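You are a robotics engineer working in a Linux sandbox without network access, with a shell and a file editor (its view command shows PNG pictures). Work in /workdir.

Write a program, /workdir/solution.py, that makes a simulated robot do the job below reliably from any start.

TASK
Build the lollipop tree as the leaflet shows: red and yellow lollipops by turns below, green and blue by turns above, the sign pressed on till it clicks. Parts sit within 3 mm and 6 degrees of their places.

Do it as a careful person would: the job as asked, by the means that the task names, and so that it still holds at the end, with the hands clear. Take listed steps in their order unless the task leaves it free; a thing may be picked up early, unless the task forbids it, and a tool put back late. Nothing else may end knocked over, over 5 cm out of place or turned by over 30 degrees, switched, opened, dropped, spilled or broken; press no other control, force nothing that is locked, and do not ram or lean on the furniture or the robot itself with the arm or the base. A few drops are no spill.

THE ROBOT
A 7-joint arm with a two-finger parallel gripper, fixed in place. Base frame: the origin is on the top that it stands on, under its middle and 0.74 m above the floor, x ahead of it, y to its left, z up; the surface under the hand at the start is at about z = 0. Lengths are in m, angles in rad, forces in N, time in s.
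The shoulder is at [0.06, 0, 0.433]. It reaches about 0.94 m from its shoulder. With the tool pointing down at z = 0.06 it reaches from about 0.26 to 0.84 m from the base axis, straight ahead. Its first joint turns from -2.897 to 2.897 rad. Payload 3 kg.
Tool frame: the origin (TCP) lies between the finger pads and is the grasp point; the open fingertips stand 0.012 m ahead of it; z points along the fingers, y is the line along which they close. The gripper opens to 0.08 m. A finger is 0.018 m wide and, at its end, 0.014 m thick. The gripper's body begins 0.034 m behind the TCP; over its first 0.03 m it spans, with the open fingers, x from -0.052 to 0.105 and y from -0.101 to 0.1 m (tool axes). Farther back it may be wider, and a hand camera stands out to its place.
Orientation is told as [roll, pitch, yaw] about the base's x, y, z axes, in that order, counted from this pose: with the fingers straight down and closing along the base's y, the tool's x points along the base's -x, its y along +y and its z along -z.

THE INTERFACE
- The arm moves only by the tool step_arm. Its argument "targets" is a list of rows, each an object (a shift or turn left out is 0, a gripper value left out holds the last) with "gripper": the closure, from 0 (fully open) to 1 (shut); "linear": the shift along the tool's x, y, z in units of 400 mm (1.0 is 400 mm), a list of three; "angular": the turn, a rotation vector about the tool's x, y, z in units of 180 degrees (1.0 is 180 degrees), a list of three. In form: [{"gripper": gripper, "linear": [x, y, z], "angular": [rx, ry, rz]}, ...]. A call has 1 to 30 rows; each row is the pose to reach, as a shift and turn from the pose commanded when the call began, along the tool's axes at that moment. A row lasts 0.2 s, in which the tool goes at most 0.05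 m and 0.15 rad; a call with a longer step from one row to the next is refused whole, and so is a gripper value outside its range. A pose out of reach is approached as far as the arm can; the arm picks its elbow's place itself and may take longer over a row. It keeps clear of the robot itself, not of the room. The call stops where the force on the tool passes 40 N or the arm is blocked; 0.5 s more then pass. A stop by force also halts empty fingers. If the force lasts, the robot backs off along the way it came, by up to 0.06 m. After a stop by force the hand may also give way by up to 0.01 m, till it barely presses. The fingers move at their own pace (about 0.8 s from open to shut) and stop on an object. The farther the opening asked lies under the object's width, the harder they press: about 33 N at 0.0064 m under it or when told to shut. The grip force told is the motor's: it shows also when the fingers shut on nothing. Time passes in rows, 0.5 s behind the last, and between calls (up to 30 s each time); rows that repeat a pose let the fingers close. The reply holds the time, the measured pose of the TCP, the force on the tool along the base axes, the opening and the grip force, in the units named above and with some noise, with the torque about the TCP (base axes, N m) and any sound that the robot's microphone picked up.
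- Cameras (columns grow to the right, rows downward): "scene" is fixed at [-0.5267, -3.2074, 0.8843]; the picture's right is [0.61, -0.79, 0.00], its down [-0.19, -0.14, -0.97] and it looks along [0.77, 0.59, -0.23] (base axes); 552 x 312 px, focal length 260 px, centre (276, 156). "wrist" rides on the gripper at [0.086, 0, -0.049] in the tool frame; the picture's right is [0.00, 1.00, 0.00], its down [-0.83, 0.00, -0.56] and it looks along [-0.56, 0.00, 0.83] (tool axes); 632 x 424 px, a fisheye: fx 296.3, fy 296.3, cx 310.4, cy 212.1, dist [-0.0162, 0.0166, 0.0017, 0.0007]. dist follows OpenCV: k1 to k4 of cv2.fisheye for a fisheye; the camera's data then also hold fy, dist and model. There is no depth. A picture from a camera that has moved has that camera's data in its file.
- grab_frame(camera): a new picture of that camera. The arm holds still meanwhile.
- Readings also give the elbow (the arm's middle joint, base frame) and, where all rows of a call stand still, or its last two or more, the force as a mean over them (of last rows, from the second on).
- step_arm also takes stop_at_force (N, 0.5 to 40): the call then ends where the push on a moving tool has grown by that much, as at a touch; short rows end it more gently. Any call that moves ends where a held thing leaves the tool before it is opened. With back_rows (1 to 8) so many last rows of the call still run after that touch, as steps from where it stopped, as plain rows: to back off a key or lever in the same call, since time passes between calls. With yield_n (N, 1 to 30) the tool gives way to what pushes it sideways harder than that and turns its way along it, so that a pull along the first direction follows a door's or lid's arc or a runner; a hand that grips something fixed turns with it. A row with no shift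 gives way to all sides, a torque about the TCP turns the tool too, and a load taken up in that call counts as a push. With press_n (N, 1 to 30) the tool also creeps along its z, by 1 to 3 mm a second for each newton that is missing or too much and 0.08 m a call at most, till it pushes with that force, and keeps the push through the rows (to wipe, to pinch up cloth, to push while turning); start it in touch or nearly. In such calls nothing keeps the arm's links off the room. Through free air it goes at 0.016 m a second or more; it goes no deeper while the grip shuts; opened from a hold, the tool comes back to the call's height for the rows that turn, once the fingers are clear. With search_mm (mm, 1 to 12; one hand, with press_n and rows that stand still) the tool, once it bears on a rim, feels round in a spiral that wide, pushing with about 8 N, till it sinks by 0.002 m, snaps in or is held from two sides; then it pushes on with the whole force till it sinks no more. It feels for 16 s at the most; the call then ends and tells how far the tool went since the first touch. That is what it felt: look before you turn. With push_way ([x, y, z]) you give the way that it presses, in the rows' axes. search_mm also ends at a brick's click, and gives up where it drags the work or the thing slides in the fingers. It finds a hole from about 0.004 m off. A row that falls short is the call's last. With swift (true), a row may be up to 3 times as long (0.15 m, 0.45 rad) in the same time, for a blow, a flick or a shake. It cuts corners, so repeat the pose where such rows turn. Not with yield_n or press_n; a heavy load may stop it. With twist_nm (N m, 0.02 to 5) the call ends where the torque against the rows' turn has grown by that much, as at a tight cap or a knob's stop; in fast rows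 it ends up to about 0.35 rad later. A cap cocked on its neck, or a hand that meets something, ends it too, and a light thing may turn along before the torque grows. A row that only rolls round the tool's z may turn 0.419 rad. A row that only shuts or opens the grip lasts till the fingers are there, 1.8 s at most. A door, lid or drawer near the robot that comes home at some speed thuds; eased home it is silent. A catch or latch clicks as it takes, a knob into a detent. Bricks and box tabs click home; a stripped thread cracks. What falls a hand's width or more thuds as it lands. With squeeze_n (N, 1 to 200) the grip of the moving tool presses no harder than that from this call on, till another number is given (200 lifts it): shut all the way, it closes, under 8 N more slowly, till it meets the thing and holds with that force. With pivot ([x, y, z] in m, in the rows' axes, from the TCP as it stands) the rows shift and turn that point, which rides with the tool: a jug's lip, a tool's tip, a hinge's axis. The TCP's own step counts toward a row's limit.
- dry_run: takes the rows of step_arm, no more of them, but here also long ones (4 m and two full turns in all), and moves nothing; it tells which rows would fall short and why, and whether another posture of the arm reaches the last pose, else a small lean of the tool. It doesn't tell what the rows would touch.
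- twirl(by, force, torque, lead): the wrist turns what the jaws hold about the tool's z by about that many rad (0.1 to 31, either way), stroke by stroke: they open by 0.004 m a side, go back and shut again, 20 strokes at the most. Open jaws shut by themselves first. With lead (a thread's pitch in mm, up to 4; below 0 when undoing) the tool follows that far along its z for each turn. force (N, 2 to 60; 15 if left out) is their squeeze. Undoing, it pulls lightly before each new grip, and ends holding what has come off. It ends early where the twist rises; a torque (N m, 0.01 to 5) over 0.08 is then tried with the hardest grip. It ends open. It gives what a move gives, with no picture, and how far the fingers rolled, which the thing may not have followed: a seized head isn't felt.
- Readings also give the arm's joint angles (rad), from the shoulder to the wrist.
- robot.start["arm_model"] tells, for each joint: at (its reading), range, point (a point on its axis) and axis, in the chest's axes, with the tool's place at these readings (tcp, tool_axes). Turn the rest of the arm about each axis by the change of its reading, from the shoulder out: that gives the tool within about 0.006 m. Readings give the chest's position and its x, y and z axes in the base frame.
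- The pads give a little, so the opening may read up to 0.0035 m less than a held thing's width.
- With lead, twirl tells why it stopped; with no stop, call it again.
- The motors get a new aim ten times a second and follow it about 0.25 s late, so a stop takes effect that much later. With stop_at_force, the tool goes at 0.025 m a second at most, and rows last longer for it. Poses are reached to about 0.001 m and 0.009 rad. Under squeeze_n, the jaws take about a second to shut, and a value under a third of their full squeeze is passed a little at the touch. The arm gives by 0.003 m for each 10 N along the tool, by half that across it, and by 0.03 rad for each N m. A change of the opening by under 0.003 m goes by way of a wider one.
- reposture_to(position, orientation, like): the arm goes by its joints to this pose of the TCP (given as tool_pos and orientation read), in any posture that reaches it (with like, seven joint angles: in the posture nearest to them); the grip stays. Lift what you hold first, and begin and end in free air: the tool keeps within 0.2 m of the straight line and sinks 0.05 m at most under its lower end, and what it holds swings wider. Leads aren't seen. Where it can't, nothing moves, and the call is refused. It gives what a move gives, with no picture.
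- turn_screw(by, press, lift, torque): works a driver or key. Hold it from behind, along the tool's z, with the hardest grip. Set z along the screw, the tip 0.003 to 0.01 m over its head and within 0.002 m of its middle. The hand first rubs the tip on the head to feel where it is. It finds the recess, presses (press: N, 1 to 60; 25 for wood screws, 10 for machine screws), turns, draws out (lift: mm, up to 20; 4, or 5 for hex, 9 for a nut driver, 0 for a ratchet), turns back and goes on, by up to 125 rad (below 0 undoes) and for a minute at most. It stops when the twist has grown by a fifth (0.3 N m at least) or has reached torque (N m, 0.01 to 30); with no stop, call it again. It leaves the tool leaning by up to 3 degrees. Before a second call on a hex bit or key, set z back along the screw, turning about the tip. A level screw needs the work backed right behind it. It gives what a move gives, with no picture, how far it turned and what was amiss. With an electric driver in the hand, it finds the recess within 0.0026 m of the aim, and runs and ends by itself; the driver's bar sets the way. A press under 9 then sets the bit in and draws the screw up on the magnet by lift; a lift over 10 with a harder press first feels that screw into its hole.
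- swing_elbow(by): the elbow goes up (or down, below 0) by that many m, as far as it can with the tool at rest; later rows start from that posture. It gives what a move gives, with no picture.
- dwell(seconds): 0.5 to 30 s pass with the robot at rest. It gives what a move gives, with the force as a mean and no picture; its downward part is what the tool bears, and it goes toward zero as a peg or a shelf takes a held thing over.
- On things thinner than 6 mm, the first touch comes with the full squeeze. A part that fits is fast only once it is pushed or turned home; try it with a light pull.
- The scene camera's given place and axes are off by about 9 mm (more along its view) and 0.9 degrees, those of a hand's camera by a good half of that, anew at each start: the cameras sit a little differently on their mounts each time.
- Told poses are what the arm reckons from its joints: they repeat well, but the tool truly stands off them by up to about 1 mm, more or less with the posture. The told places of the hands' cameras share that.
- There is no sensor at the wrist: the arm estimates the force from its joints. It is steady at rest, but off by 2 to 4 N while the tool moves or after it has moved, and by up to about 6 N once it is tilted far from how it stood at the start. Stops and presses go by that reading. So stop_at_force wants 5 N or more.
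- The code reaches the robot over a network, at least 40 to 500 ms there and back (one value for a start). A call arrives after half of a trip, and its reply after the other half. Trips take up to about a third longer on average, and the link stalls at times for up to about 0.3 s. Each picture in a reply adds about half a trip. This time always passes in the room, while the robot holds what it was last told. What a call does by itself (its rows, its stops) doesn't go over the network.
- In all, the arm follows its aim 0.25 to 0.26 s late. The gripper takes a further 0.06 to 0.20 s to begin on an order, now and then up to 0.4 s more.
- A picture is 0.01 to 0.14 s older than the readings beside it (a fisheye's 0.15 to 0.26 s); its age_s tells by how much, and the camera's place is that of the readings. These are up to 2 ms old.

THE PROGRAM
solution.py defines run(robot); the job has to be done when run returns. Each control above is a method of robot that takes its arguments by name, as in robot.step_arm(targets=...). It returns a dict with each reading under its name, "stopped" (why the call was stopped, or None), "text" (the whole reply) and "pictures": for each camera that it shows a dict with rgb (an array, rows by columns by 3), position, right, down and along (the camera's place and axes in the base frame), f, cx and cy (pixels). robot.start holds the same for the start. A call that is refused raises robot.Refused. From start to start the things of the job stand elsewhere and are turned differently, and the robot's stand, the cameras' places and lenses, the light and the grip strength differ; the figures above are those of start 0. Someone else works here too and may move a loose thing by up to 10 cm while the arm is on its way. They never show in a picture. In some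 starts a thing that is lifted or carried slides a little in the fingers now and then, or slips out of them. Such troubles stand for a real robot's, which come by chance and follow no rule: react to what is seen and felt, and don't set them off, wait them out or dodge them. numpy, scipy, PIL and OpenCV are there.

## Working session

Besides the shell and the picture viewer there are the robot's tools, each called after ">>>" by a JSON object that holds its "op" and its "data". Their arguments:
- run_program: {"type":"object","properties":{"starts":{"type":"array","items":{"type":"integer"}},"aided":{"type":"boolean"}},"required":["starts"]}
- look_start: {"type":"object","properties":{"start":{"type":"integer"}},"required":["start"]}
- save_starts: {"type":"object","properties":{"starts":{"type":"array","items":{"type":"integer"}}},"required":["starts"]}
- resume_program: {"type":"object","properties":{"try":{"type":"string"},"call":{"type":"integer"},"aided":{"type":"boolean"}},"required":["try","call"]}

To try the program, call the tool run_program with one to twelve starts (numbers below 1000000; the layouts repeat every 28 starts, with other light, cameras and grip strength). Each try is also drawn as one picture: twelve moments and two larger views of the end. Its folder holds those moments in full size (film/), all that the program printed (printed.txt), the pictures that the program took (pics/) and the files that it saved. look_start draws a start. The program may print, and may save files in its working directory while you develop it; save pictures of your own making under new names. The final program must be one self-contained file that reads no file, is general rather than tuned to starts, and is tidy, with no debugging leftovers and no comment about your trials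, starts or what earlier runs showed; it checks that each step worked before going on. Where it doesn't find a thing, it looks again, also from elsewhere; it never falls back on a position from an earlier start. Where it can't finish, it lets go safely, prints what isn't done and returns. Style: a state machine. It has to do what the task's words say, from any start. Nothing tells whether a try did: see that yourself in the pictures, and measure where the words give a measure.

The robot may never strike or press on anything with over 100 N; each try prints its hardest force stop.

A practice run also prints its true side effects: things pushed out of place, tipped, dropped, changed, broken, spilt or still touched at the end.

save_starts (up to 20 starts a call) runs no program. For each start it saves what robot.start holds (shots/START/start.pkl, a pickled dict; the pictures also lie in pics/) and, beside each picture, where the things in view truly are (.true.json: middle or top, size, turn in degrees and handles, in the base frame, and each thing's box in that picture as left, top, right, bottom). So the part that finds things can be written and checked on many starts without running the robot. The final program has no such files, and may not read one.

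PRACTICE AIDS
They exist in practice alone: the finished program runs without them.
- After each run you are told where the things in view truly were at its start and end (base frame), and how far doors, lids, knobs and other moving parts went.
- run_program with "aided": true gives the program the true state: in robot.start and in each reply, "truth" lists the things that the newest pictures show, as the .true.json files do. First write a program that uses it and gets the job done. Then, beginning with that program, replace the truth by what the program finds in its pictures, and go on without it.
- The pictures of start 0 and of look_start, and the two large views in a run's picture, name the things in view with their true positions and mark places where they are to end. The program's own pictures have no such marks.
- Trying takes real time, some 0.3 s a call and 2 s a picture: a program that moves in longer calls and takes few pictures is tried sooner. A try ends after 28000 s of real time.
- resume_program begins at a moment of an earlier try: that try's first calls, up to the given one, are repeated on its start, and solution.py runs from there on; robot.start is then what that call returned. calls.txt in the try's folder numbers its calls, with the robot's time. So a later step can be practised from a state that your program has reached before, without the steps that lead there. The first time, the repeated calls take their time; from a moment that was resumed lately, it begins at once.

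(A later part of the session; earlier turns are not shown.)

```bash
cd /workdir; ls; ls runs | tail -8; wc -l src/*; cat tmp/plan.txt | tail -40
```

```text
allplan.sh
build.sh
core.py
data
dev.py
ed.py
exp_head.py
geomfit.py
harness.py
lay.py
lib0.py
lib1.py
mk.sh
mkworld.py
pics
rec.py
runs
shots
show.py
snap.py
solution.py
src
start0
t_a.py
t_b.py
t_cal.py
t_d2.py
t_d3.py
t_d4.py
t_d5.py
t_d6.py
t_d7.py
t_d8.py
t_d9.py
t_diag.py
t_dims.py
t_find.py
t_g.py
t_g2.py
t_lol.py
t_plan.py
t_seek.py
t_stock.py
t_t.py
t_tab.py
t_v.py
tmp
tools_montage.py
worlds
018_start0
018_start1
018_start15
018_start6
019_start3
019_start6
020_start3
020_start6
    8 src/00_head.py
   88 src/10_geometry.py
   72 src/20_kinematics.py
  187 src/25_shapes.py
   80 src/26_kit.py
   30 src/27_hand.py
  103 src/30_camera.py
  108 src/35_fit.py
  154 src/40_find.py
  142 src/45_tree.py
   84 src/50_arm.py
  159 src/55_plan.py
  114 src/57_grips.py
  159 src/60_bench.py
  331 src/70_job.py
 1819 total
1 95s 0.0/0.0 0.1/0.0<0.45,0.0> 0.0/[0.8]0.0 0.1/0.0<0.6,0.0> 0.3/[0.7]^0.3<-0.2,0> 0.3/[0.7]0.1<-0.2,0> 0.3/0.0<-0.2,0> 0.3/0.0<-0.2,0> 1.1/0.1<-0.3,0> 0.9/0.0<-0.2,-0.15> 1.3/[0.8]0.1<-0.3,0.15>T 0.9/0.0<0.3,0>T 0.3/[0.6]0.2<-0.2,0> 0.3/0.1 0.4/0.3<-0.3,0> 0.4/[0.8]0.0<0.4,0>
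2 156s 0.0/0.0 0.5/0.0<0.45,0.0> 0.0/0.0 0.3/0.0<-0.3,0.0> 0.3/[0.4]^0.4<-0.2,0> 0.3/^0.1<-0.3,0> 0.3/0.0<-0.2,0> 0.3/0.0<-0.2,0> 0.5/0.2<0.5,0> 0.5/0.0<0.6,0> 0.6/0.1<0.6,0> 3.0/0.0<0,0.15>T 0.3/[0.6]0.3<-0.2,0> 0.3/0.1 0.4/0.4<0.8,0> 0.5/[0.8]0.2<0.8,0>
3 140s 0.0/0.0 0.0/0.0<0.25,0.0> 0.1/0.0 0.0/0.0<0.25,0.0> 0.3/[0.7]^0.1<-0.2,0> 0.3/[0.6]0.1<-0.2,0> 0.3/0.0<-0.2,0> 0.3/0.2 0.5/0.0<0.6,0> 0.4/0.4<0.8,0> 1.1/0.3<0.6,0> 4.1/0.0<0.2,-0.15>T 0.3/0.0<-0.2,0> 0.3/[0.7]0.1 0.6/[0.8]0.0<0.8,0> 2.1/0.1<0.6,0>
10 128s 0.0/0.0 0.1/0.0<0.45,0.0> 0.1/0.0<0.15,0.0> 0.3/0.0<-0.3,0.0> 0.3/[0.6]0.4<-0.2,0> 0.3/[0.6]^0.1<-0.2,0> 0.3/0.0<-0.2,0> 0.3/0.0<-0.2,0> 0.7/0.0<-0.38,0> 0.4/0.2<0.5,0> 1.0/0.0<0.5,0> 2.7/0.0<0.2,-0.15>T 0.3/[0.7]0.2<-0.2,0> 0.3/0.0<-0.2,0> 0.6/0.0<0.6,0> 1.1/[0.8]0.0<0.6,0>
15 114s 0.0/0.0 0.2/0.0<-0.3,0.0> 0.0/0.0 0.1/0.0<0.45,0.0> 0.3/0.0<-0.2,0> 0.3/[0.7]^0.1<-0.2,0> 0.3/0.0<-0.2,0> 0.3/0.0<-0.2,0> 0.5/0.0<0.3,0> 0.3/0.1<-0.38,0> 1.1/0.2<-0.38,0> 1.9/0.0<0.2,0>T 0.3/[0.6]^0.1 0.3/0.1 0.5/0.3<0.5,0> 0.6/0.1<0.6,0>
18 113s 0.0/0.0 0.0/0.0<0.25,0.0> 0.0/0.0 0.1/0.0<0.25,0.0> 0.3/[0.6]^0.3<-0.2,0> 0.3/^0.1<-0.2,0> 0.3/0.0<-0.2,0> 0.3/0.0<-0.2,0> 0.6/0.1<-0.3,0> 0.5/0.1<-0.2,0> 0.6/0.1<-0.3,0> 1.5/0.0<0.4,0> 0.3/[0.6]0.2<-0.2,0> 0.3/0.1 0.4/0.3<0.6,0> 0.4/[0.8]0.0<0.5,0>
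21 124s 0.0/0.0 0.9/0.0<-0.3,0.0>T 0.2/0.0 0.5/[0.8]0.0<0.6,0.0> 0.3/0.1<-0.2,0> 0.3/[0.8]0.0<-0.2,0> 0.3/0.2 0.3/0.0<-0.2,0> 0.4/0.2<0.5,0> 0.3/0.0<0.5,0> 0.6/0.3<0.6,0> 2.4/0.0<0.2,0.15>T 0.3/0.0<-0.2,0> 0.3/[0.7]0.1 0.5/[0.8]0.0<0.8,0> 0.6/0.0<0.5,0>
```

```bash
cd /workdir; cat src/70_job*
```

```text
# ---------------------------------------------------------------- the job

TOUCH, BUMP = 6.0, 12.0
MOST_SETBACKS = 14
AIMS = 0.0013 * np.array([(0, 0, 0), (0, 0, 0), (1, 0, 0), (-1, 0, 0), (0, 1, 0), (0, -1, 0), (2, 0, 0), (-2, 0, 0)])
SIDES = (-1.55, 0.0, 1.55, 3.1)


def high_outlooks(place, sides=SIDES):
    yaws = bearing(outwards(place)) + np.array(sides)
    return [Pose(tool_axes(yaw, -0.3), place * FLAT - 0.08 * heading(yaw) + 0.41 * UP) for yaw in yaws]


def low_outlooks(place, height, sides=SIDES):
    yaws = bearing(outwards(place)) + np.array(sides[::-1])
    return [Pose(tool_axes(yaw), place * FLAT - 0.02 * heading(yaw) + height * UP) for yaw in yaws]


def table_outlooks(table):
    """Outlooks along the middle of the table, from one end to the other."""
    places = [table([0.28, side, 0]) for side in (-0.45, -0.22, 0.22, 0.45)]
    return [pose for place in places if norm(outwards(place)) > 0.25 for pose in high_outlooks(place, SIDES[:3])]


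class Setback(Exception):
    """A step has not worked. The place, if there is one, has to be looked at again."""

    def __init__(self, reason, place=None):
        super().__init__(reason)
        self.place = place


def require(condition, reason, place=None):
    if not condition:
        raise Setback(reason, place)


class Job:
    """The state machine: each state is a method that returns the next one. A setback in any of
    them leads to `recover`."""

    def __init__(self, robot):
        self.arm = Arm(robot)
        self.bench = Bench(self.arm.kinematics)
        self.views, self.rounds, self.doubtful, self.way_back = [], [], [], []
        self.part = self.grip = self.socket = self.pick = self.route = None
        self.setbacks, self.misses, self.pole_seen = 0, 0, False

    def run(self, state):
        while state:
            try:
                state = state()
            except Setback as setback:
                print(setback)
                self.doubtful += [] if setback.place is None else [setback.place]
                state = self.recover

    # ---- moves that the states share

    def go(self, posture):
        arm = self.arm
        postures = self.bench.travel(arm.posture, posture, arm.gap, arm.load)
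        return bool(postures) and arm.travel(postures)

    def advance(self, pose):
        """Goes on to the pose with care, and notes the way back."""
        self.way_back.insert(0, self.arm.pose)
        require(self.arm.move(pose, step=0.01, rest=1, stop_at_force=BUMP), 'The hand did not get through.')

    def views_from(self, poses):
        arm, views = self.arm, []
        poses = [pose.shifted(0.07 * UP * bool(arm.load)) for pose in poses]
        rooms = hand_room(poses, arm.gap, self.bench.beads(), TRAVEL_ROOM)
        for pose, room, posture, reached in zip(poses, rooms, *arm.kinematics.inverse(poses)):
            if reached and room > 0.9 and self.go(posture):
                arm.move(pose)
                views.append(arm.look(learn_seat=not self.bench.tree))
        return views

    def holding(self):
        return self.arm.gap > self.grip.width / 2

    def push(self, beyond, force):
        """Goes in along the route, at most that far beyond its end, till the force is met. Tells how
        far short of the end it stopped."""
        arm, end = self.arm, self.route.contact
        way = unit(end.p - self.route.near.p)
        arm.move(end.shifted(beyond * way), step=0.002, stop_at_force=force)
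        require(self.holding(), 'The part has left the fingers.')
        return (end.p - arm.pose.p) @ way

    def set_down(self):
        """Lowers the load onto a free spot, or else where the hand is, and lets go of it."""
        arm = self.arm
        route = self.bench.way_down(arm.load, self.grip) or self.pick
        self.go(route.posture)
        height = Part(arm.load.shape, arm.pose @ arm.load.pose).bottom()
        top = arm.pose
        arm.move(top.shifted((0.012 - height) * UP), step=0.01, stop_at_force=BUMP)
        arm.move(arm.pose.shifted(-0.012 * UP * (not arm.stopped)), step=0.002, stop_at_force=TOUCH)
        arm.set_gap(self.grip.opening)
        arm.load = None
        self.doubtful.append(arm.pose.p)
        arm.move(arm.pose @ BACK_OFF, top, step=0.02)

    # ---- states: taking stock

    def seek_foot(self):
        """Looks about from where the hand is till the foot shows, and then at the foot from all sides."""
        views, here = [self.arm.look()], self.arm.pose.p
        for side in SIDES + SIDES:
            for guess in standing_places(FOOT, Chart(views, 0.4 * heading(0.0), 0.8))[:1]:
                self.views = self.views_from(high_outlooks(guess))
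                views += self.views
                for place in standing_places(FOOT, Chart(self.views or views, guess, 0.25))[:1]:
                    self.views += self.views_from(low_outlooks(place, 0.27))
                    if len(self.views) > 3 and self.bench.calibrate(self.views, place):
                        self.rounds = [table_outlooks(self.bench.table)]
                        return self.take_stock
            views += self.views_from([Pose(tool_axes(bearing(here) + side), here * FLAT + HIGH_TRAVEL * UP)])
        return self.finish

    def survey(self):
        """Starts afresh with views of the tree and of the places in doubt."""
        bench, tree = self.bench, self.bench.tree.guide.pose.p
        if not self.arm.load:
            self.arm.set_gap(FULL_GAP)
        places = [bench.outlook_place(place) for place in self.doubtful[-1:] if norm((place - tree) * FLAT) > 0.12]
        outlooks = [pose for place in places for pose in low_outlooks(place, TRAVEL_HEIGHT, SIDES[:3])]
        self.rounds = [outlooks + high_outlooks(tree) + low_outlooks(tree, TRAVEL_HEIGHT), table_outlooks(bench.table)]
        self.views, self.doubtful = [self.arm.look()], []
        return self.search

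    def search(self):
        """Adds the next round of views, as long as there is one."""
        if not self.rounds:
            return self.finish
        self.views += self.views_from(self.rounds.pop(0))
        return self.take_stock

    def take_stock(self):
        if not self.bench.take_stock(self.views, self.arm.load, self.arm.heard_click()):
            return self.search
        return self.regauge if self.arm.load else self.choose

    def choose(self):
        """Picks the next part. Without one, the table is looked over before the job is ended."""
        plan = next(filter(None, self.bench.plans()), None)
        if plan:
            self.part, self.route, self.socket = plan
            self.grip, self.views = self.route.choice[0], []
            return self.approach
        if not self.views:
            return self.survey
        return self.search if self.bench.tree.wanted() else self.finish

    # ---- states: taking a part

    def approach(self):
        """Brings the open fingers round the part, and finds it anew at each stage."""
        arm, part, views = self.arm, self.part, []
        others = self.bench.parts(but=part)
        require(self.go(self.route.posture) and arm.set_gap(self.grip.opening), 'The way to the part was barred.')
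        for stage in ('hover', 'near', 'contact'):
            self.advance(getattr(self.route, stage))
            views.append(arm.look())
            found, _ = best_fit(part.shape, [part.pose], views, others, ANYHOW if part.astray else STANDING)
            require(likeness(found, views[-1:], others, within=3.0) > 0.35,
                    f'The {part.shape.name} is not where it was.', part.middle())
            part.pose = found.pose
            self.route = pick_route(part, *self.route.choice)
        return self.grasp

    def grasp(self):
        arm, part, route, grip = self.arm, self.part, self.route, self.grip
        arm.set_gap(0.0)
        if abs(arm.gap - grip.width) > 0.004:
            arm.set_gap(grip.opening)
            raise Setback(f'The grip on the {part.shape.name} missed.', part.middle())
        turned = upright((0, 0, 0), grip.askew(route.choice[1]))
        arm.load = Part(part.shape, arm.pose.inverse() @ part.pose @ turned)
        self.bench.loose.remove(part)
        self.pick, self.misses = route, 0
        lifted_off = arm.move(route.off, step=0.01, stop_at_force=BUMP)
        arm.move(route.hover, rest=1)
        route.posture, self.way_back = arm.posture, []
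        require(lifted_off and self.holding(), f'The {part.shape.name} was not lifted.')
        return self.gauge

    def gauge(self):
        """Measures how the part sits in the fingers, here where the background is plain."""
        found = gauged(self.arm.load, self.arm.look())
        require(found, f'The {self.part.shape.name} is not seen in the fingers.')
        self.arm.load = found
        return self.carry

    def regauge(self):
        self.views = []
        require(self.go(self.pick.posture) and self.arm.move(self.pick.hover, rest=1), 'The way back was cut short.')
        return self.gauge

    def carry(self):
        load = self.arm.load
        sockets = [socket for shape, socket in self.bench.tree.wanted() if shape is load.shape]
        for self.socket in sorted(sockets, key=lambda socket: socket != self.socket):
            route = self.bench.way_home(load, self.grip, self.socket)
            if route:
                self.route = route
                require(self.go(route.posture), 'The way to the tree was cut short.')
                return self.align
        return self.lay_down

    def lay_down(self):
        """Sets down a part that can't go to its place as it is held, to take it up anew."""
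        self.set_down()
        self.setbacks += 1
        return self.survey if self.setbacks < MOST_SETBACKS else self.finish

    # ---- states: putting a part on

    def align(self):
        """Brings the part just before its place, finding the tree anew at each stage."""
        arm, tree, load = self.arm, self.bench.tree, self.arm.load
        guide = tree.part(self.socket[0]) if self.socket else tree.guide
        aimed = Part(load.shape, load.pose.shifted(AIMS[self.misses % len(AIMS)]))
        for stage in ('hover', 'near', 'near', 'near'):
            self.advance(getattr(self.route, stage))
            view = arm.look()
            found = self.holding() and gauged(load, view)
            slid = not found or norm(found.middle() - load.middle()) > 0.003 or found.pose.axis @ load.pose.axis < 0.997
            require(not slid or self.holding() and self.setbacks > 6, f'The {load.shape.name} has slid in the fingers.')
            self.pole_seen = tree.track(guide, [view])
            require(self.pole_seen is not False, 'The tree is not where it was.', guide.pose.p)
            self.route = home_route(tree, aimed, self.socket, self.route.choice)
            if norm((arm.pose @ load.pose).p - (self.route.near @ load.pose).p) < 0.0008:
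                break
        self.misses += 1
        self.advance(self.route.near)
        return self.plant if self.socket else self.press_on if load.shape is SIGN else self.thread

    def thread(self):
        """Slides a tier or the spacer down the pole. Where the load hid the tree, the pole has to come through."""
        arm, name = self.arm, self.arm.load.shape.name
        self.way_back.insert(0, arm.pose)
        require(self.push(0.0, TOUCH) < 0.02, f'The {name} did not go onto the pole.')
        if not self.pole_seen:
            top = arm.load.pose @ Pose(p=arm.load.shape.holes[0].centre + 0.002 * UP)
            share, _ = support(Part(POLE_END, top), [arm.look().of_load()], within=3.0)
            require(share > 0.5, f'The pole does not come through the {name}.', arm.pose.p)
        return self.release

    def press_on(self):
        """Presses the sign on till it clicks."""
        self.way_back.insert(0, self.arm.pose)
        for force in (TOUCH, 2 * TOUCH, 3 * TOUCH):
            if self.push(0.006, force) > 0.01 or self.arm.heard_click():
                break
        require(self.arm.heard_click(), 'The sign has not clicked.')
        return self.release

    def plant(self):
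        """Pushes the stick to the bottom of its socket, and by it turns the tier into line."""
        arm, tree = self.arm, self.bench.tree
        self.way_back.insert(0, arm.pose)
        require(abs(self.push(0.007, TOUCH)) < 0.003, 'The stick did not meet the bottom of its socket.')
        tier = tree.part(self.socket[0])
        tree.track(tier, [arm.look()])
        twist = np.clip(tree.twist(self.socket), -0.2, 0.2)
        if abs(twist) > 0.04:
            pole, eased = upright(tier.pose.p), arm.pose.shifted(0.002 * (arm.pose @ arm.load.pose).axis)
            turns = [pole @ upright((0, 0, 0), angle) @ pole.inverse() for angle in np.linspace(0, twist, 5)]
            if arm.move(*[motion @ eased for motion in turns], stop_at_force=BUMP):
                tier.pose = turns[-1] @ tier.pose
        return self.release

    def release(self):
        arm = self.arm
        hover = arm.pose @ self.route.contact.inverse() @ self.route.hover
        self.part.pose = arm.pose @ arm.load.pose
        require(arm.set_gap(self.grip.opening), 'The fingers did not open.')
        arm.load, self.way_back = None, [hover]
        require(arm.move(arm.pose @ BACK_OFF, hover, step=0.02, rest=1), 'The hand did not come clear.')
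        self.way_back = []
        return self.check

    def check(self):
        """Makes sure that the part has stayed in its place."""
        tree, shape, views = self.bench.tree, self.part.shape, [self.arm.look()]
        if self.socket:
            placed = tree.track(tree.part(self.socket[0]), views) is not False and tree.fill(self.socket, shape.paint, views)
        else:
            placed = (shape is not SIGN or self.arm.heard_click()) and tree.take_on(shape, self.part.pose.yaw, views)
        require(placed, f'The {shape.name} is not seen in its place.', self.part.pose.p)
        self.setbacks = 0
        return self.choose

    # ---- states: trouble and the end

    def recover(self):
        """Goes back the way that the hand came, and decides what has to be seen again."""
        arm = self.arm
        self.setbacks += 1
        self.bench.failed_routes.append(self.route)
        if arm.load and not self.holding():
            print(f'The {arm.load.shape.name} has slipped out of the fingers.')
            arm.load = None
            self.doubtful.append(arm.pose.p)
        arm.move(*self.way_back or [arm.pose.shifted(0.03 * UP)], step=0.01)
        self.way_back = []
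        if self.setbacks >= MOST_SETBACKS:
            return self.finish
        if arm.load and self.setbacks % 9 == 0:
            return self.lay_down
        return self.survey if self.doubtful or not arm.load or self.setbacks % 3 == 0 else self.regauge

    def finish(self):
        arm, tree = self.arm, self.bench.tree
        if arm.load:
            self.set_down()
        arm.travel([arm.posture, lifted(arm.kinematics, arm.posture, HIGH_TRAVEL)])
        if not tree:
            print('Not done: the foot of the tree was not found.')
        elif tree.lacking():
            print('Not on the tree: ' + ', '.join(f'{count} x {shape.name}' for shape, count in tree.lacking().items()))
        else:
            print('The tree is built.')


def run(robot):
    job = Job(robot)
    job.run(job.seek_foot)
```

```bash
cd /workdir; cat src/00* src/10* src/20* src/25* src/26* src/27*
```

```text
"""Builds the lollipop tree."""

import copy

import cv2
import numpy as np
from scipy import ndimage
from scipy.spatial.transform import Rotation
# ---------------------------------------------------------------- geometry

UP = np.array([0.0, 0.0, 1.0])
FLAT = np.array([1.0, 1.0, 0.0])
TOOL_DOWN = np.diag([-1.0, 1.0, -1.0])


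def unit(v):
    v = np.asarray(v, float)
    return v / np.maximum(np.linalg.norm(v, axis=-1, keepdims=True), 1e-12)


def norm(v):
    return np.linalg.norm(v, axis=-1)


def wrap(angle, period=2 * np.pi):
    return (angle + period / 2) % period - period / 2


def turn(rotvec):
    return Rotation.from_rotvec(np.array(rotvec, float)).as_matrix()


def turn_of(matrix):
    return Rotation.from_matrix(matrix).as_rotvec()


def heading(angle):
    angle = np.asarray(angle, float)
    return np.stack([np.cos(angle), np.sin(angle), np.zeros_like(angle)], -1)


def bearing(v):
    return np.arctan2(v[..., 1], v[..., 0])


def turn_onto(a, b):
    """The smallest rotation that takes direction a to direction b."""
    axis = np.cross(a, b)
    return turn(unit(axis) * np.arctan2(norm(axis), np.dot(a, b)))


class Pose:
    """A rigid frame: axes R and origin p."""

    def __init__(self, R=None, p=(0.0, 0.0, 0.0)):
        self.R = np.eye(3) if R is None else np.array(R, float)
        self.p = np.array(p, float)

    def __matmul__(self, other):
        return Pose(self.R @ other.R, self.R @ other.p + self.p)

    def __call__(self, points):
        return np.asarray(points, float) @ self.R.T + self.p

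    def inverse(self):
        return Pose(self.R.T, -self.R.T @ self.p)

    def shifted(self, shift):
        return Pose(self.R, self.p + shift)

    def nudged(self, twist):
        """Shifted by twist[:3] and turned by twist[3:], both along its own axes."""
        return self @ Pose(turn(twist[3:]), twist[:3])

    def towards(self, other, share):
        return Pose(self.R @ turn(share * turn_of(self.R.T @ other.R)), self.p + share * (other.p - self.p))

    def gap_to(self, other):
        return norm(other.p - self.p), norm(turn_of(self.R.T @ other.R))

    @property
    def axis(self):
        return self.R[:, 2]

    @property
    def yaw(self):
        return bearing(self.R[:, 0])


def upright(position, yaw=0.0):
    return Pose(turn(UP * yaw), position)


def tool_axes(yaw, pitch=0.0, roll=0.0):
    """Tool axes with the camera facing the heading yaw; pitch swings the fingers that way."""
    return turn(UP * yaw) @ turn([roll, 0, 0]) @ turn([0, -pitch, 0]) @ TOOL_DOWN
# ---------------------------------------------------------------- kinematics

class Kinematics:
    """Forward and inverse kinematics of the arm, for many postures at once."""

    def __init__(self, start):
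        model = start['arm_model']
        chest = Pose(np.array(start['chest axes']).T, start['chest position'])
        self.zero = np.array(model['at'])
        self.low, self.high = np.array(model['range']).T
        self.points = chest(model['point'])
        self.axes = unit(np.array(model['axis']) @ chest.R.T)
        u, _, vt = np.linalg.svd(np.array(model['tool_axes']).T)
        self.tool = chest @ Pose(u @ vt, model['tcp'])
        self.skew = np.cross(np.eye(3)[None], self.axes[:, None])

    def forward(self, q):
        """Tool axes, tool places, joint points and joint axes for postures q (n x 7)."""
        change = np.atleast_2d(q) - self.zero
        n = len(change)
        R, p = np.tile(np.eye(3), (n, 1, 1)), np.zeros((n, 3))
        points, axes = np.empty((n, 7, 3)), np.empty((n, 7, 3))
        for j, K in enumerate(self.skew):
            points[:, j], axes[:, j] = R @ self.points[j] + p, R @ self.axes[j]
            angle = change[:, j, None, None]
            R = R @ (np.eye(3) + np.sin(angle) * K + (1 - np.cos(angle)) * (K @ K))
            p = points[:, j] - R @ self.points[j]
        return R @ self.tool.R, R @ self.tool.p + p, points, axes

    def poses(self, q):
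        return [Pose(R, p) for R, p in zip(*self.forward(q)[:2])]

    def natural(self, poses, twist=0.0):
        """Elbow-up postures, with this twist of the forearm, from which to solve for the poses."""
        R = np.array([pose.R for pose in poses])
        wrist = np.array([pose.p for pose in poses]) - 0.2 * R[:, :, 2]
        q = np.tile([0, 0.4, 0, 2.8, twist, 0.15, 0] if twist else [0, 0.3, 0, 2.1, 0, 0.75, 0], (len(R), 1))
        q[:, 0] = bearing(wrist - self.points[0])
        middle = (self.low[6] + self.high[6]) / 2
        q[:, 6] = middle + wrap(q[:, 0] - bearing(R[:, :, 1]) + np.pi / 2 - twist - middle)
        return q

    def strain(self, q):
        """How awkward the postures are: near a joint's limit, stretched out or twisted."""
        spare = np.minimum(q - self.low, self.high - q)
        spare[:, 3] = np.minimum(spare[:, 3], q[:, 3] - 0.45)
        return np.sum((np.maximum(0.35 - spare, 0) / 0.25) ** 2, 1) + q[:, [2, 4]] ** 2 @ [0.6, 0.1]

    def inverse(self, poses, seeds=None, firmness=0.3, rounds=40):
        """Postures for the tool poses, and which of them were reached inside the joint limits.
        The firmness weighs the tool's turn against its place."""
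        R, p = np.array([t.R for t in poses]), np.array([t.p for t in poses])
        low, high = self.low + 0.06, self.high - 0.06
        q = np.clip(self.natural(poses) if seeds is None else np.array(seeds, float), low, high)
        for k in range(rounds + 1):
            Rq, pq, points, axes = self.forward(q)
            error = np.hstack([p - pq, firmness * turn_of(R @ Rq.transpose(0, 2, 1))])
            if k == rounds:
                return q, norm(error) < 5e-4
            J = np.concatenate([np.cross(axes, pq[:, None] - points), firmness * axes], 2).transpose(0, 2, 1)
            pull = 0.5 * (np.maximum(low + 0.35 - q, 0) - np.maximum(q - high + 0.35, 0))
            pull[:, [2, 4]] -= [0.3, 0.1] * q[:, [2, 4]]
            pull *= k < rounds - 8
            free = np.ones_like(q)
            for _ in range(2):
                Jf, wish = J * free[:, None], pull * free
                rest = error - (Jf @ wish[..., None])[..., 0]
                gain = np.linalg.solve(Jf @ Jf.transpose(0, 2, 1) + 2e-4 * np.eye(6), rest[..., None])
                step = wish + (Jf.transpose(0, 2, 1) @ gain)[..., 0]
                free = free * ~(((q <= low) & (step < 0)) | ((q >= high) & (step > 0)))
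            step *= np.minimum(1, 0.4 / np.maximum(np.abs(step).max(1, keepdims=True), 1e-9))
            q = np.clip(q + step, low, high)
# ---------------------------------------------------------------- shapes

TABLE_RGB = np.array([150.0, 125.0, 95.0])


def linear(rgb):
    return (np.asarray(rgb, np.float32) / 255) ** 2.2


def tint(light):
    """Colour without brightness, which shadows leave alone."""
    return light / (light.sum(-1, keepdims=True) + 0.01)


class Paint:
    """A colour as it looks once the table has been balanced to TABLE_RGB. Its contrast is the
    change at an edge against the table: three numbers for the light, three for the tint."""

    def __init__(self, rgb, hue, saturation, least_value):
        light, table = linear(rgb), linear(TABLE_RGB)
        self.contrast = np.append(0.6 * unit(light - table), 0.5 * unit(tint(light) - tint(table)))
        self.hue, self.saturation, self.least_value = hue, saturation, least_value

    def covers(self, hsv):
        low, high = self.hue
        return (((hsv[..., 0] - low) % 360 <= high - low) & (hsv[..., 2] >= self.least_value)
                & (hsv[..., 1] >= self.saturation[0]) & (hsv[..., 1] <= self.saturation[1]))


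PAINTS = {
    'table': Paint(TABLE_RGB, (24, 46), (0.25, 0.5), 50),
    'white': Paint((190, 178, 165), (0, 360), (0.0, 0.25), 120),
    'teal': Paint((45, 115, 112), (145, 200), (0.2, 1.0), 30),
    'pink': Paint((190, 50, 95), (320, 378), (0.25, 1.0), 60),
    'red': Paint((185, 45, 45), (348, 373), (0.5, 1.0), 60),
    'yellow': Paint((220, 170, 45), (36, 56), (0.6, 1.0), 100),
    'green': Paint((70, 135, 55), (80, 135), (0.35, 1.0), 45),
    'blue': Paint((60, 95, 160), (205, 240), (0.35, 1.0), 50),
}
WHITER = unit([4.0, 5.0, 7.0, 0.0, 0.0, 0.0])
DARKER = -unit([1.0, 1.0, 1.0, 0.0, 0.0, 0.0])
ANY_CONTRAST = np.zeros(6)


def spokes(axis, count):
    """Evenly spread unit vectors at right angles to the axis."""
    first = unit(np.cross(axis, np.eye(3)[np.argmin(np.abs(axis))]))
    angles = np.arange(count)[:, None] * 2 * np.pi / count
    return np.cos(angles) * first + np.sin(angles) * np.cross(axis, first)


def count_round(radius, spacing):
    return int(np.clip(2 * np.pi * radius / spacing, 8, 160))


class Drum:
    """A solid cylinder. Its outline is sought by `contrast`; with None it only hides things."""

    trust = 1.0

    def __init__(self, start, end, radius, contrast):
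        self.start, self.radius, self.contrast = np.array(start, float), radius, contrast
        self.axis, self.length = unit(end - self.start), norm(end - self.start)

    def outline(self, eye, spacing):
        """Points of the silhouette, with their tangents and outward directions."""
        out = spokes(self.axis, count_round(self.radius, spacing))
        pieces = []
        for height, side in ((0.0, -1), (self.length, 1)):
            rim = self.start + height * self.axis + self.radius * out
            edge = ((eye - rim) @ self.axis * side > 0) != (np.sum((eye - rim) * out, 1) > 0)
            pieces.append((rim[edge], np.cross(self.axis, out[edge]), out[edge] + side * self.axis))
        across = eye - self.start - self.axis * ((eye - self.start) @ self.axis)
        share = self.radius / max(norm(across), 1e-9)
        heights = np.arange(spacing / 2, self.length, spacing)[:, None]
        for side in (-1, 1) if share < 1 else ():
            out = unit(across) * share + side * np.cross(self.axis, unit(across)) * np.sqrt(1 - share ** 2)
            same = np.ones_like(heights)
            pieces.append((self.start + self.radius * out + heights * self.axis, same * self.axis, same * out))
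        return [np.concatenate(column) for column in zip(*pieces)]

    def crossed(self, points, ways, pad):
        """Which rays from the points meet the drum, grown by pad."""
        height, rise = (points - self.start) @ self.axis, ways @ self.axis + 1e-12
        off, drift = points - self.start - height[:, None] * self.axis, ways - rise[:, None] * self.axis
        a, b = np.sum(drift * drift, 1) + 1e-12, np.sum(off * drift, 1)
        square = b * b - a * (np.sum(off * off, 1) - (self.radius + pad) ** 2)
        root = np.sqrt(np.maximum(square, 0))
        ends = np.sort([(-pad - height) / rise, (self.length + pad - height) / rise], 0)
        enter, leave = np.maximum((-b - root) / a, ends[0]), np.minimum((root - b) / a, ends[1])
        return (square > 0) & (leave > np.maximum(enter, 0))

    def bottom(self, pose):
        rise = pose.R[2] @ self.axis
        return pose(self.start)[2] + min(rise * self.length, 0) - self.radius * np.sqrt(max(1 - rise ** 2, 0))

    def beads(self):
        """Spheres (x, y, z, radius) that stand for the drum in clearance checks."""
        if self.length > 1.5 * self.radius:
            size = min(self.radius, self.length / 2)
            heights = np.linspace(size / 2, self.length - size / 2, int(self.length / size / 1.2) + 1)
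            centres, size = self.start + heights[:, None] * self.axis, self.radius
        else:
            size = max(self.length / 2, 0.003)
            radii = np.arange(self.radius - size, 0, -0.016)
            centres = np.vstack([r * spokes(self.axis, count_round(r, 0.008 if r == radii[0] else 0.016))
                                 for r in radii]) + self.start + self.axis * self.length / 2
        return np.column_stack([centres, np.full(len(centres), size)])


class Ball:
    """A nearly round body about the origin. `girth` lists how far it reaches out in directions
    that run evenly from straight down to straight up. Being wrapped, it is not quite true."""

    trust = 0.15

    def __init__(self, girth, contrast):
        self.centre, self.girth, self.contrast = np.zeros(3), np.array(girth), contrast
        self.radius = self.girth[len(girth) // 2]

    def outline(self, eye, spacing):
        way, share = unit(eye), min(self.radius / norm(eye), 1)
        out = spokes(way, count_round(self.radius, spacing))
        normals = share * way + np.sqrt(1 - share ** 2) * out
        reach = np.interp(np.arcsin(normals[:, 2]), np.linspace(-np.pi / 2, np.pi / 2, len(self.girth)), self.girth)
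        return reach[:, None] * normals, np.cross(way, out), out

    def crossed(self, points, ways, pad):
        ahead = np.maximum(np.sum((self.centre - points) * ways, 1), 0)
        return norm(points + ahead[:, None] * ways - self.centre) < self.girth.min() + pad

    def bottom(self, pose):
        return pose.p[2] - self.girth.min()

    def beads(self):
        return np.array([[*self.centre, self.radius]])


class Hole:
    """The dark mouth of a bore, seen only from near its axis."""

    contrast, trust = DARKER, 1.0

    def __init__(self, centre, axis, radius):
        self.centre, self.axis, self.radius = np.array(centre, float), axis, radius

    def outline(self, eye, spacing):
        facing = unit(eye - self.centre) @ self.axis > 0.7
        out = spokes(self.axis, count_round(self.radius, spacing / 2))[:None if facing else 0]
        return self.centre + self.radius * out, np.cross(self.axis, out), out


class Shape:
    """A part's solids and holes in its own frame, whose z runs up along the part. The core points
    show its paint, over a patch of about the radius `size`. The tail is a second paint with its
    points, which tells how the part lies. It looks the same again after a turn by `period`."""

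    def __init__(self, name, paint, solids, holes=(), core=(), size=0.0, tail=None, period=0.0):
        self.name, self.paint, self.solids, self.holes = name, paint, solids, list(holes)
        self.core, self.size, self.tail, self.period = np.array(core, float), size, tail, period
        self.beads = np.vstack([solid.beads() for solid in solids])
        centres, radii = self.beads[:, :3], self.beads[:, 3:]
        self.box = np.array([[np.min(centres - radii, 0), np.max(centres + radii, 0)]])

    def spins(self):
        """Turns about its axis from which a fit reaches any other."""
        return np.arange(-self.period / 2, self.period / 2 - 0.01, np.pi / 16) if self.period else [0.0]

    def crossed(self, points, ways, pad):
        return np.any([solid.crossed(points, ways, pad) for solid in self.solids], 0)

    def outline(self, eye, spacing):
        """The visible edges from this eye: points, tangents, outward directions, contrasts, trust."""
        drawn = [item for item in self.solids + self.holes if item.contrast is not None]
        pieces = [item.outline(eye, spacing) for item in drawn]
        points, tangents, outward = (np.concatenate(column) for column in zip(*pieces))
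        owner = np.repeat(np.arange(len(drawn)), [len(piece[0]) for piece in pieces])
        contrast = np.array([item.contrast for item in drawn])[owner]
        trust = np.array([item.trust for item in drawn])[owner]
        hole = np.array([isinstance(item, Hole) for item in drawn])[owner]
        ways = unit(eye - points)
        seen = ~self.crossed(points + 0.004 * hole[:, None] * ways, ways, -0.0002)
        for solid in self.solids:
            if solid.contrast is not None:
                alike = (contrast == solid.contrast).all(1) & (owner != drawn.index(solid)) & ~hole
                seen &= ~(alike & solid.crossed(points, -ways, 0.0007))
        return points[seen], tangents[seen], outward[seen], contrast[seen], trust[seen]
# ---------------------------------------------------------------- the kit

POLE_TOP = 0.185
SOCKET_LEAN = np.radians(20)
SOCKET_DEPTH = 0.022
HEAD_GIRTH = np.array([16.0, 16.0, 15.9, 16.2, 16.9, 16.4, 16.1, 16.2, 16.2]) / 1000
STICK_RADIUS = 0.0023
STICK_REACH = 0.084
SIGN_MIDDLE = 0.050
TEAL = PAINTS['teal'].contrast
TEAL_TINT = TEAL * [0, 0, 0, 2, 2, 2]
PALER = PAINTS['white'].contrast * [0.4, 0.4, 0.4, 2, 2, 2]


def ring(radius, z, count=12):
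    return radius * spokes(UP, count) + z * UP


def along_axis(low, high, count=8):
    return np.linspace(low, high, count)[:, None] * UP


def tier_shape(name, radius, socket_radius, count):
    solids = [Drum(0.0046 * UP, 0.0052 * UP, radius, WHITER), Drum(0 * UP, 0.004 * UP, 0.013, None),
              Drum(0.005 * UP, 0.034 * UP, 0.0138, WHITER)]
    holes, mouths = [Hole(0.034 * UP, UP, 0.0051)], []
    for k in range(count):
        spoke = upright((0, 0, 0), 2 * np.pi * k / count)
        mouth = spoke @ Pose(turn([0, SOCKET_LEAN, 0]), (socket_radius, 0, 0.0278))
        solids.append(Drum(mouth([0, 0, -0.023]), mouth.p, 0.0063, WHITER))
        holes.append(Hole(mouth([0, 0, -0.0016]), mouth.axis, 0.0027))
        mouths.append(mouth)
    shape = Shape(name, 'white', solids, holes, ring(0.62 * radius, 0.005), radius, period=2 * np.pi / count)
    shape.mouths = mouths
    return shape


def lollipop_shape(paint):
    solids = [Ball(HEAD_GIRTH, PAINTS[paint].contrast), Drum(-0.019 * UP, -0.009 * UP, 0.0115, None),
              Drum(-0.031 * UP, -0.019 * UP, 0.006, None), Drum(-STICK_REACH * UP, -0.03 * UP, STICK_RADIUS, PALER)]
    return Shape(paint + ' lollipop', paint, solids, core=np.vstack([ring(0.008, 0.002), ring(0.004, -0.006, 4)]),
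                 size=0.014, tail=('white', along_axis(-0.08, -0.035)))


FOOT = Shape('foot', 'teal', [Drum(0.008 * UP, 0.0136 * UP, 0.0723, TEAL_TINT), Drum(0.015 * UP, 0.04 * UP, 0.013, None),
                              Drum(0.04 * UP, POLE_TOP * UP, 0.005, None)], core=ring(0.055, 0.017), size=0.07)
POLE_END = Shape('pole end', None, [Drum(0 * UP, 0.022 * UP, 0.005, ANY_CONTRAST)], core=along_axis(0, 0.022))
LARGE_TIER = tier_shape('large tier', 0.068, 0.0631, 8)
SMALL_TIER = tier_shape('small tier', 0.046, 0.0422, 4)
SPACER = Shape('spacer', 'teal', [Drum(0 * UP, 0.044 * UP, 0.0108, TEAL)], [Hole(0.044 * UP, UP, 0.0058)],
               along_axis(0.006, 0.038), 0.011, ('teal', along_axis(0.002, 0.042)))
SIGN = Shape('sign', 'pink', [Drum(0 * UP, 0.021 * UP, 0.0093, TEAL),
                              Drum([0, -0.004, SIGN_MIDDLE], np.array([0, 0.004, SIGN_MIDDLE]), 0.028, ANY_CONTRAST)],
             core=SIGN_MIDDLE * UP + 0.02 * spokes(np.array([0.0, 1.0, 0.0]), 12), size=0.02,
             tail=('teal', along_axis(0.003, 0.018)), period=np.pi)
BLOCK_PIECE = Shape('block', None, [Drum(0 * UP, 0.03 * UP, 0.032, None)])
LOLLIPOPS = {paint: lollipop_shape(paint) for paint in ('red', 'yellow', 'green', 'blue')}


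class Part:
    """A shape in a pose. It is astray if it no longer stands as it was laid out."""

    def __init__(self, shape, pose, astray=False):
        self.shape, self.pose, self.astray = shape, pose, astray

    def middle(self):
        return self.pose(self.shape.core.mean(0))

    def bottom(self):
        return min(solid.bottom(self.pose) for solid in self.shape.solids)

    def stands(self):
        return self.pose.axis[2] > 0.75

    def beads(self):
        return np.column_stack([self.pose(self.shape.beads[:, :3]), self.shape.beads[:, 3]])

    def hides(self, points, eye):
        back = self.pose.inverse()
        return self.shape.crossed(back(points), unit(back(eye) - back(points)), 0.0015)
# ---------------------------------------------------------------- the hand

PALM = 0.034
FULL_GAP = 0.08
BODY_BOXES = np.array([[[-0.025, -0.103, -0.11], [0.025, 0.103, -PALM]],
                       [[-0.054, -0.026, -0.11], [-0.025, 0.026, -0.042]],
                       [[0.025, -0.026, -0.12], [0.112, 0.026, -0.046]]])
PALM_BOX = np.array([[[-0.03, -0.101, -0.1], [0.023, 0.101, -PALM]]])


def finger_boxes(gap):
    """Boxes (low corner, high corner) round the two fingers, in the tool frame."""
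    one = np.array([[[-0.009, 0.0, -0.008], [0.009, 0.0145, 0.012]],
                    [[-0.010, 0.003, -0.016], [0.010, 0.021, -0.008]],
                    [[-0.011, 0.006, -PALM], [0.011, 0.0265, -0.016]]]) + [0, gap / 2, 0]
    return np.concatenate([one, np.sort(one * [1, -1, 1], 1)])


def box_gaps(boxes, points):
    """Distances of points (... x 3) from each box; below zero inside."""
    over = np.maximum(boxes[:, 0] - points[..., None, :], points[..., None, :] - boxes[:, 1])
    return norm(np.maximum(over, 0)) + np.minimum(over.max(-1), 0)


def boxes_between(boxes, eye, points, pad):
    """Which points are hidden from the eye by one of the boxes."""
    way = (points - eye)[..., None, :] + 1e-12
    ends = (boxes[:, 0] - pad - eye) / way, (boxes[:, 1] + pad - eye) / way
    enter, leave = np.minimum(*ends).max(-1), np.maximum(*ends).min(-1)
    return ((enter < leave) & (enter < 1) & (leave > 0)).any(-1)
```

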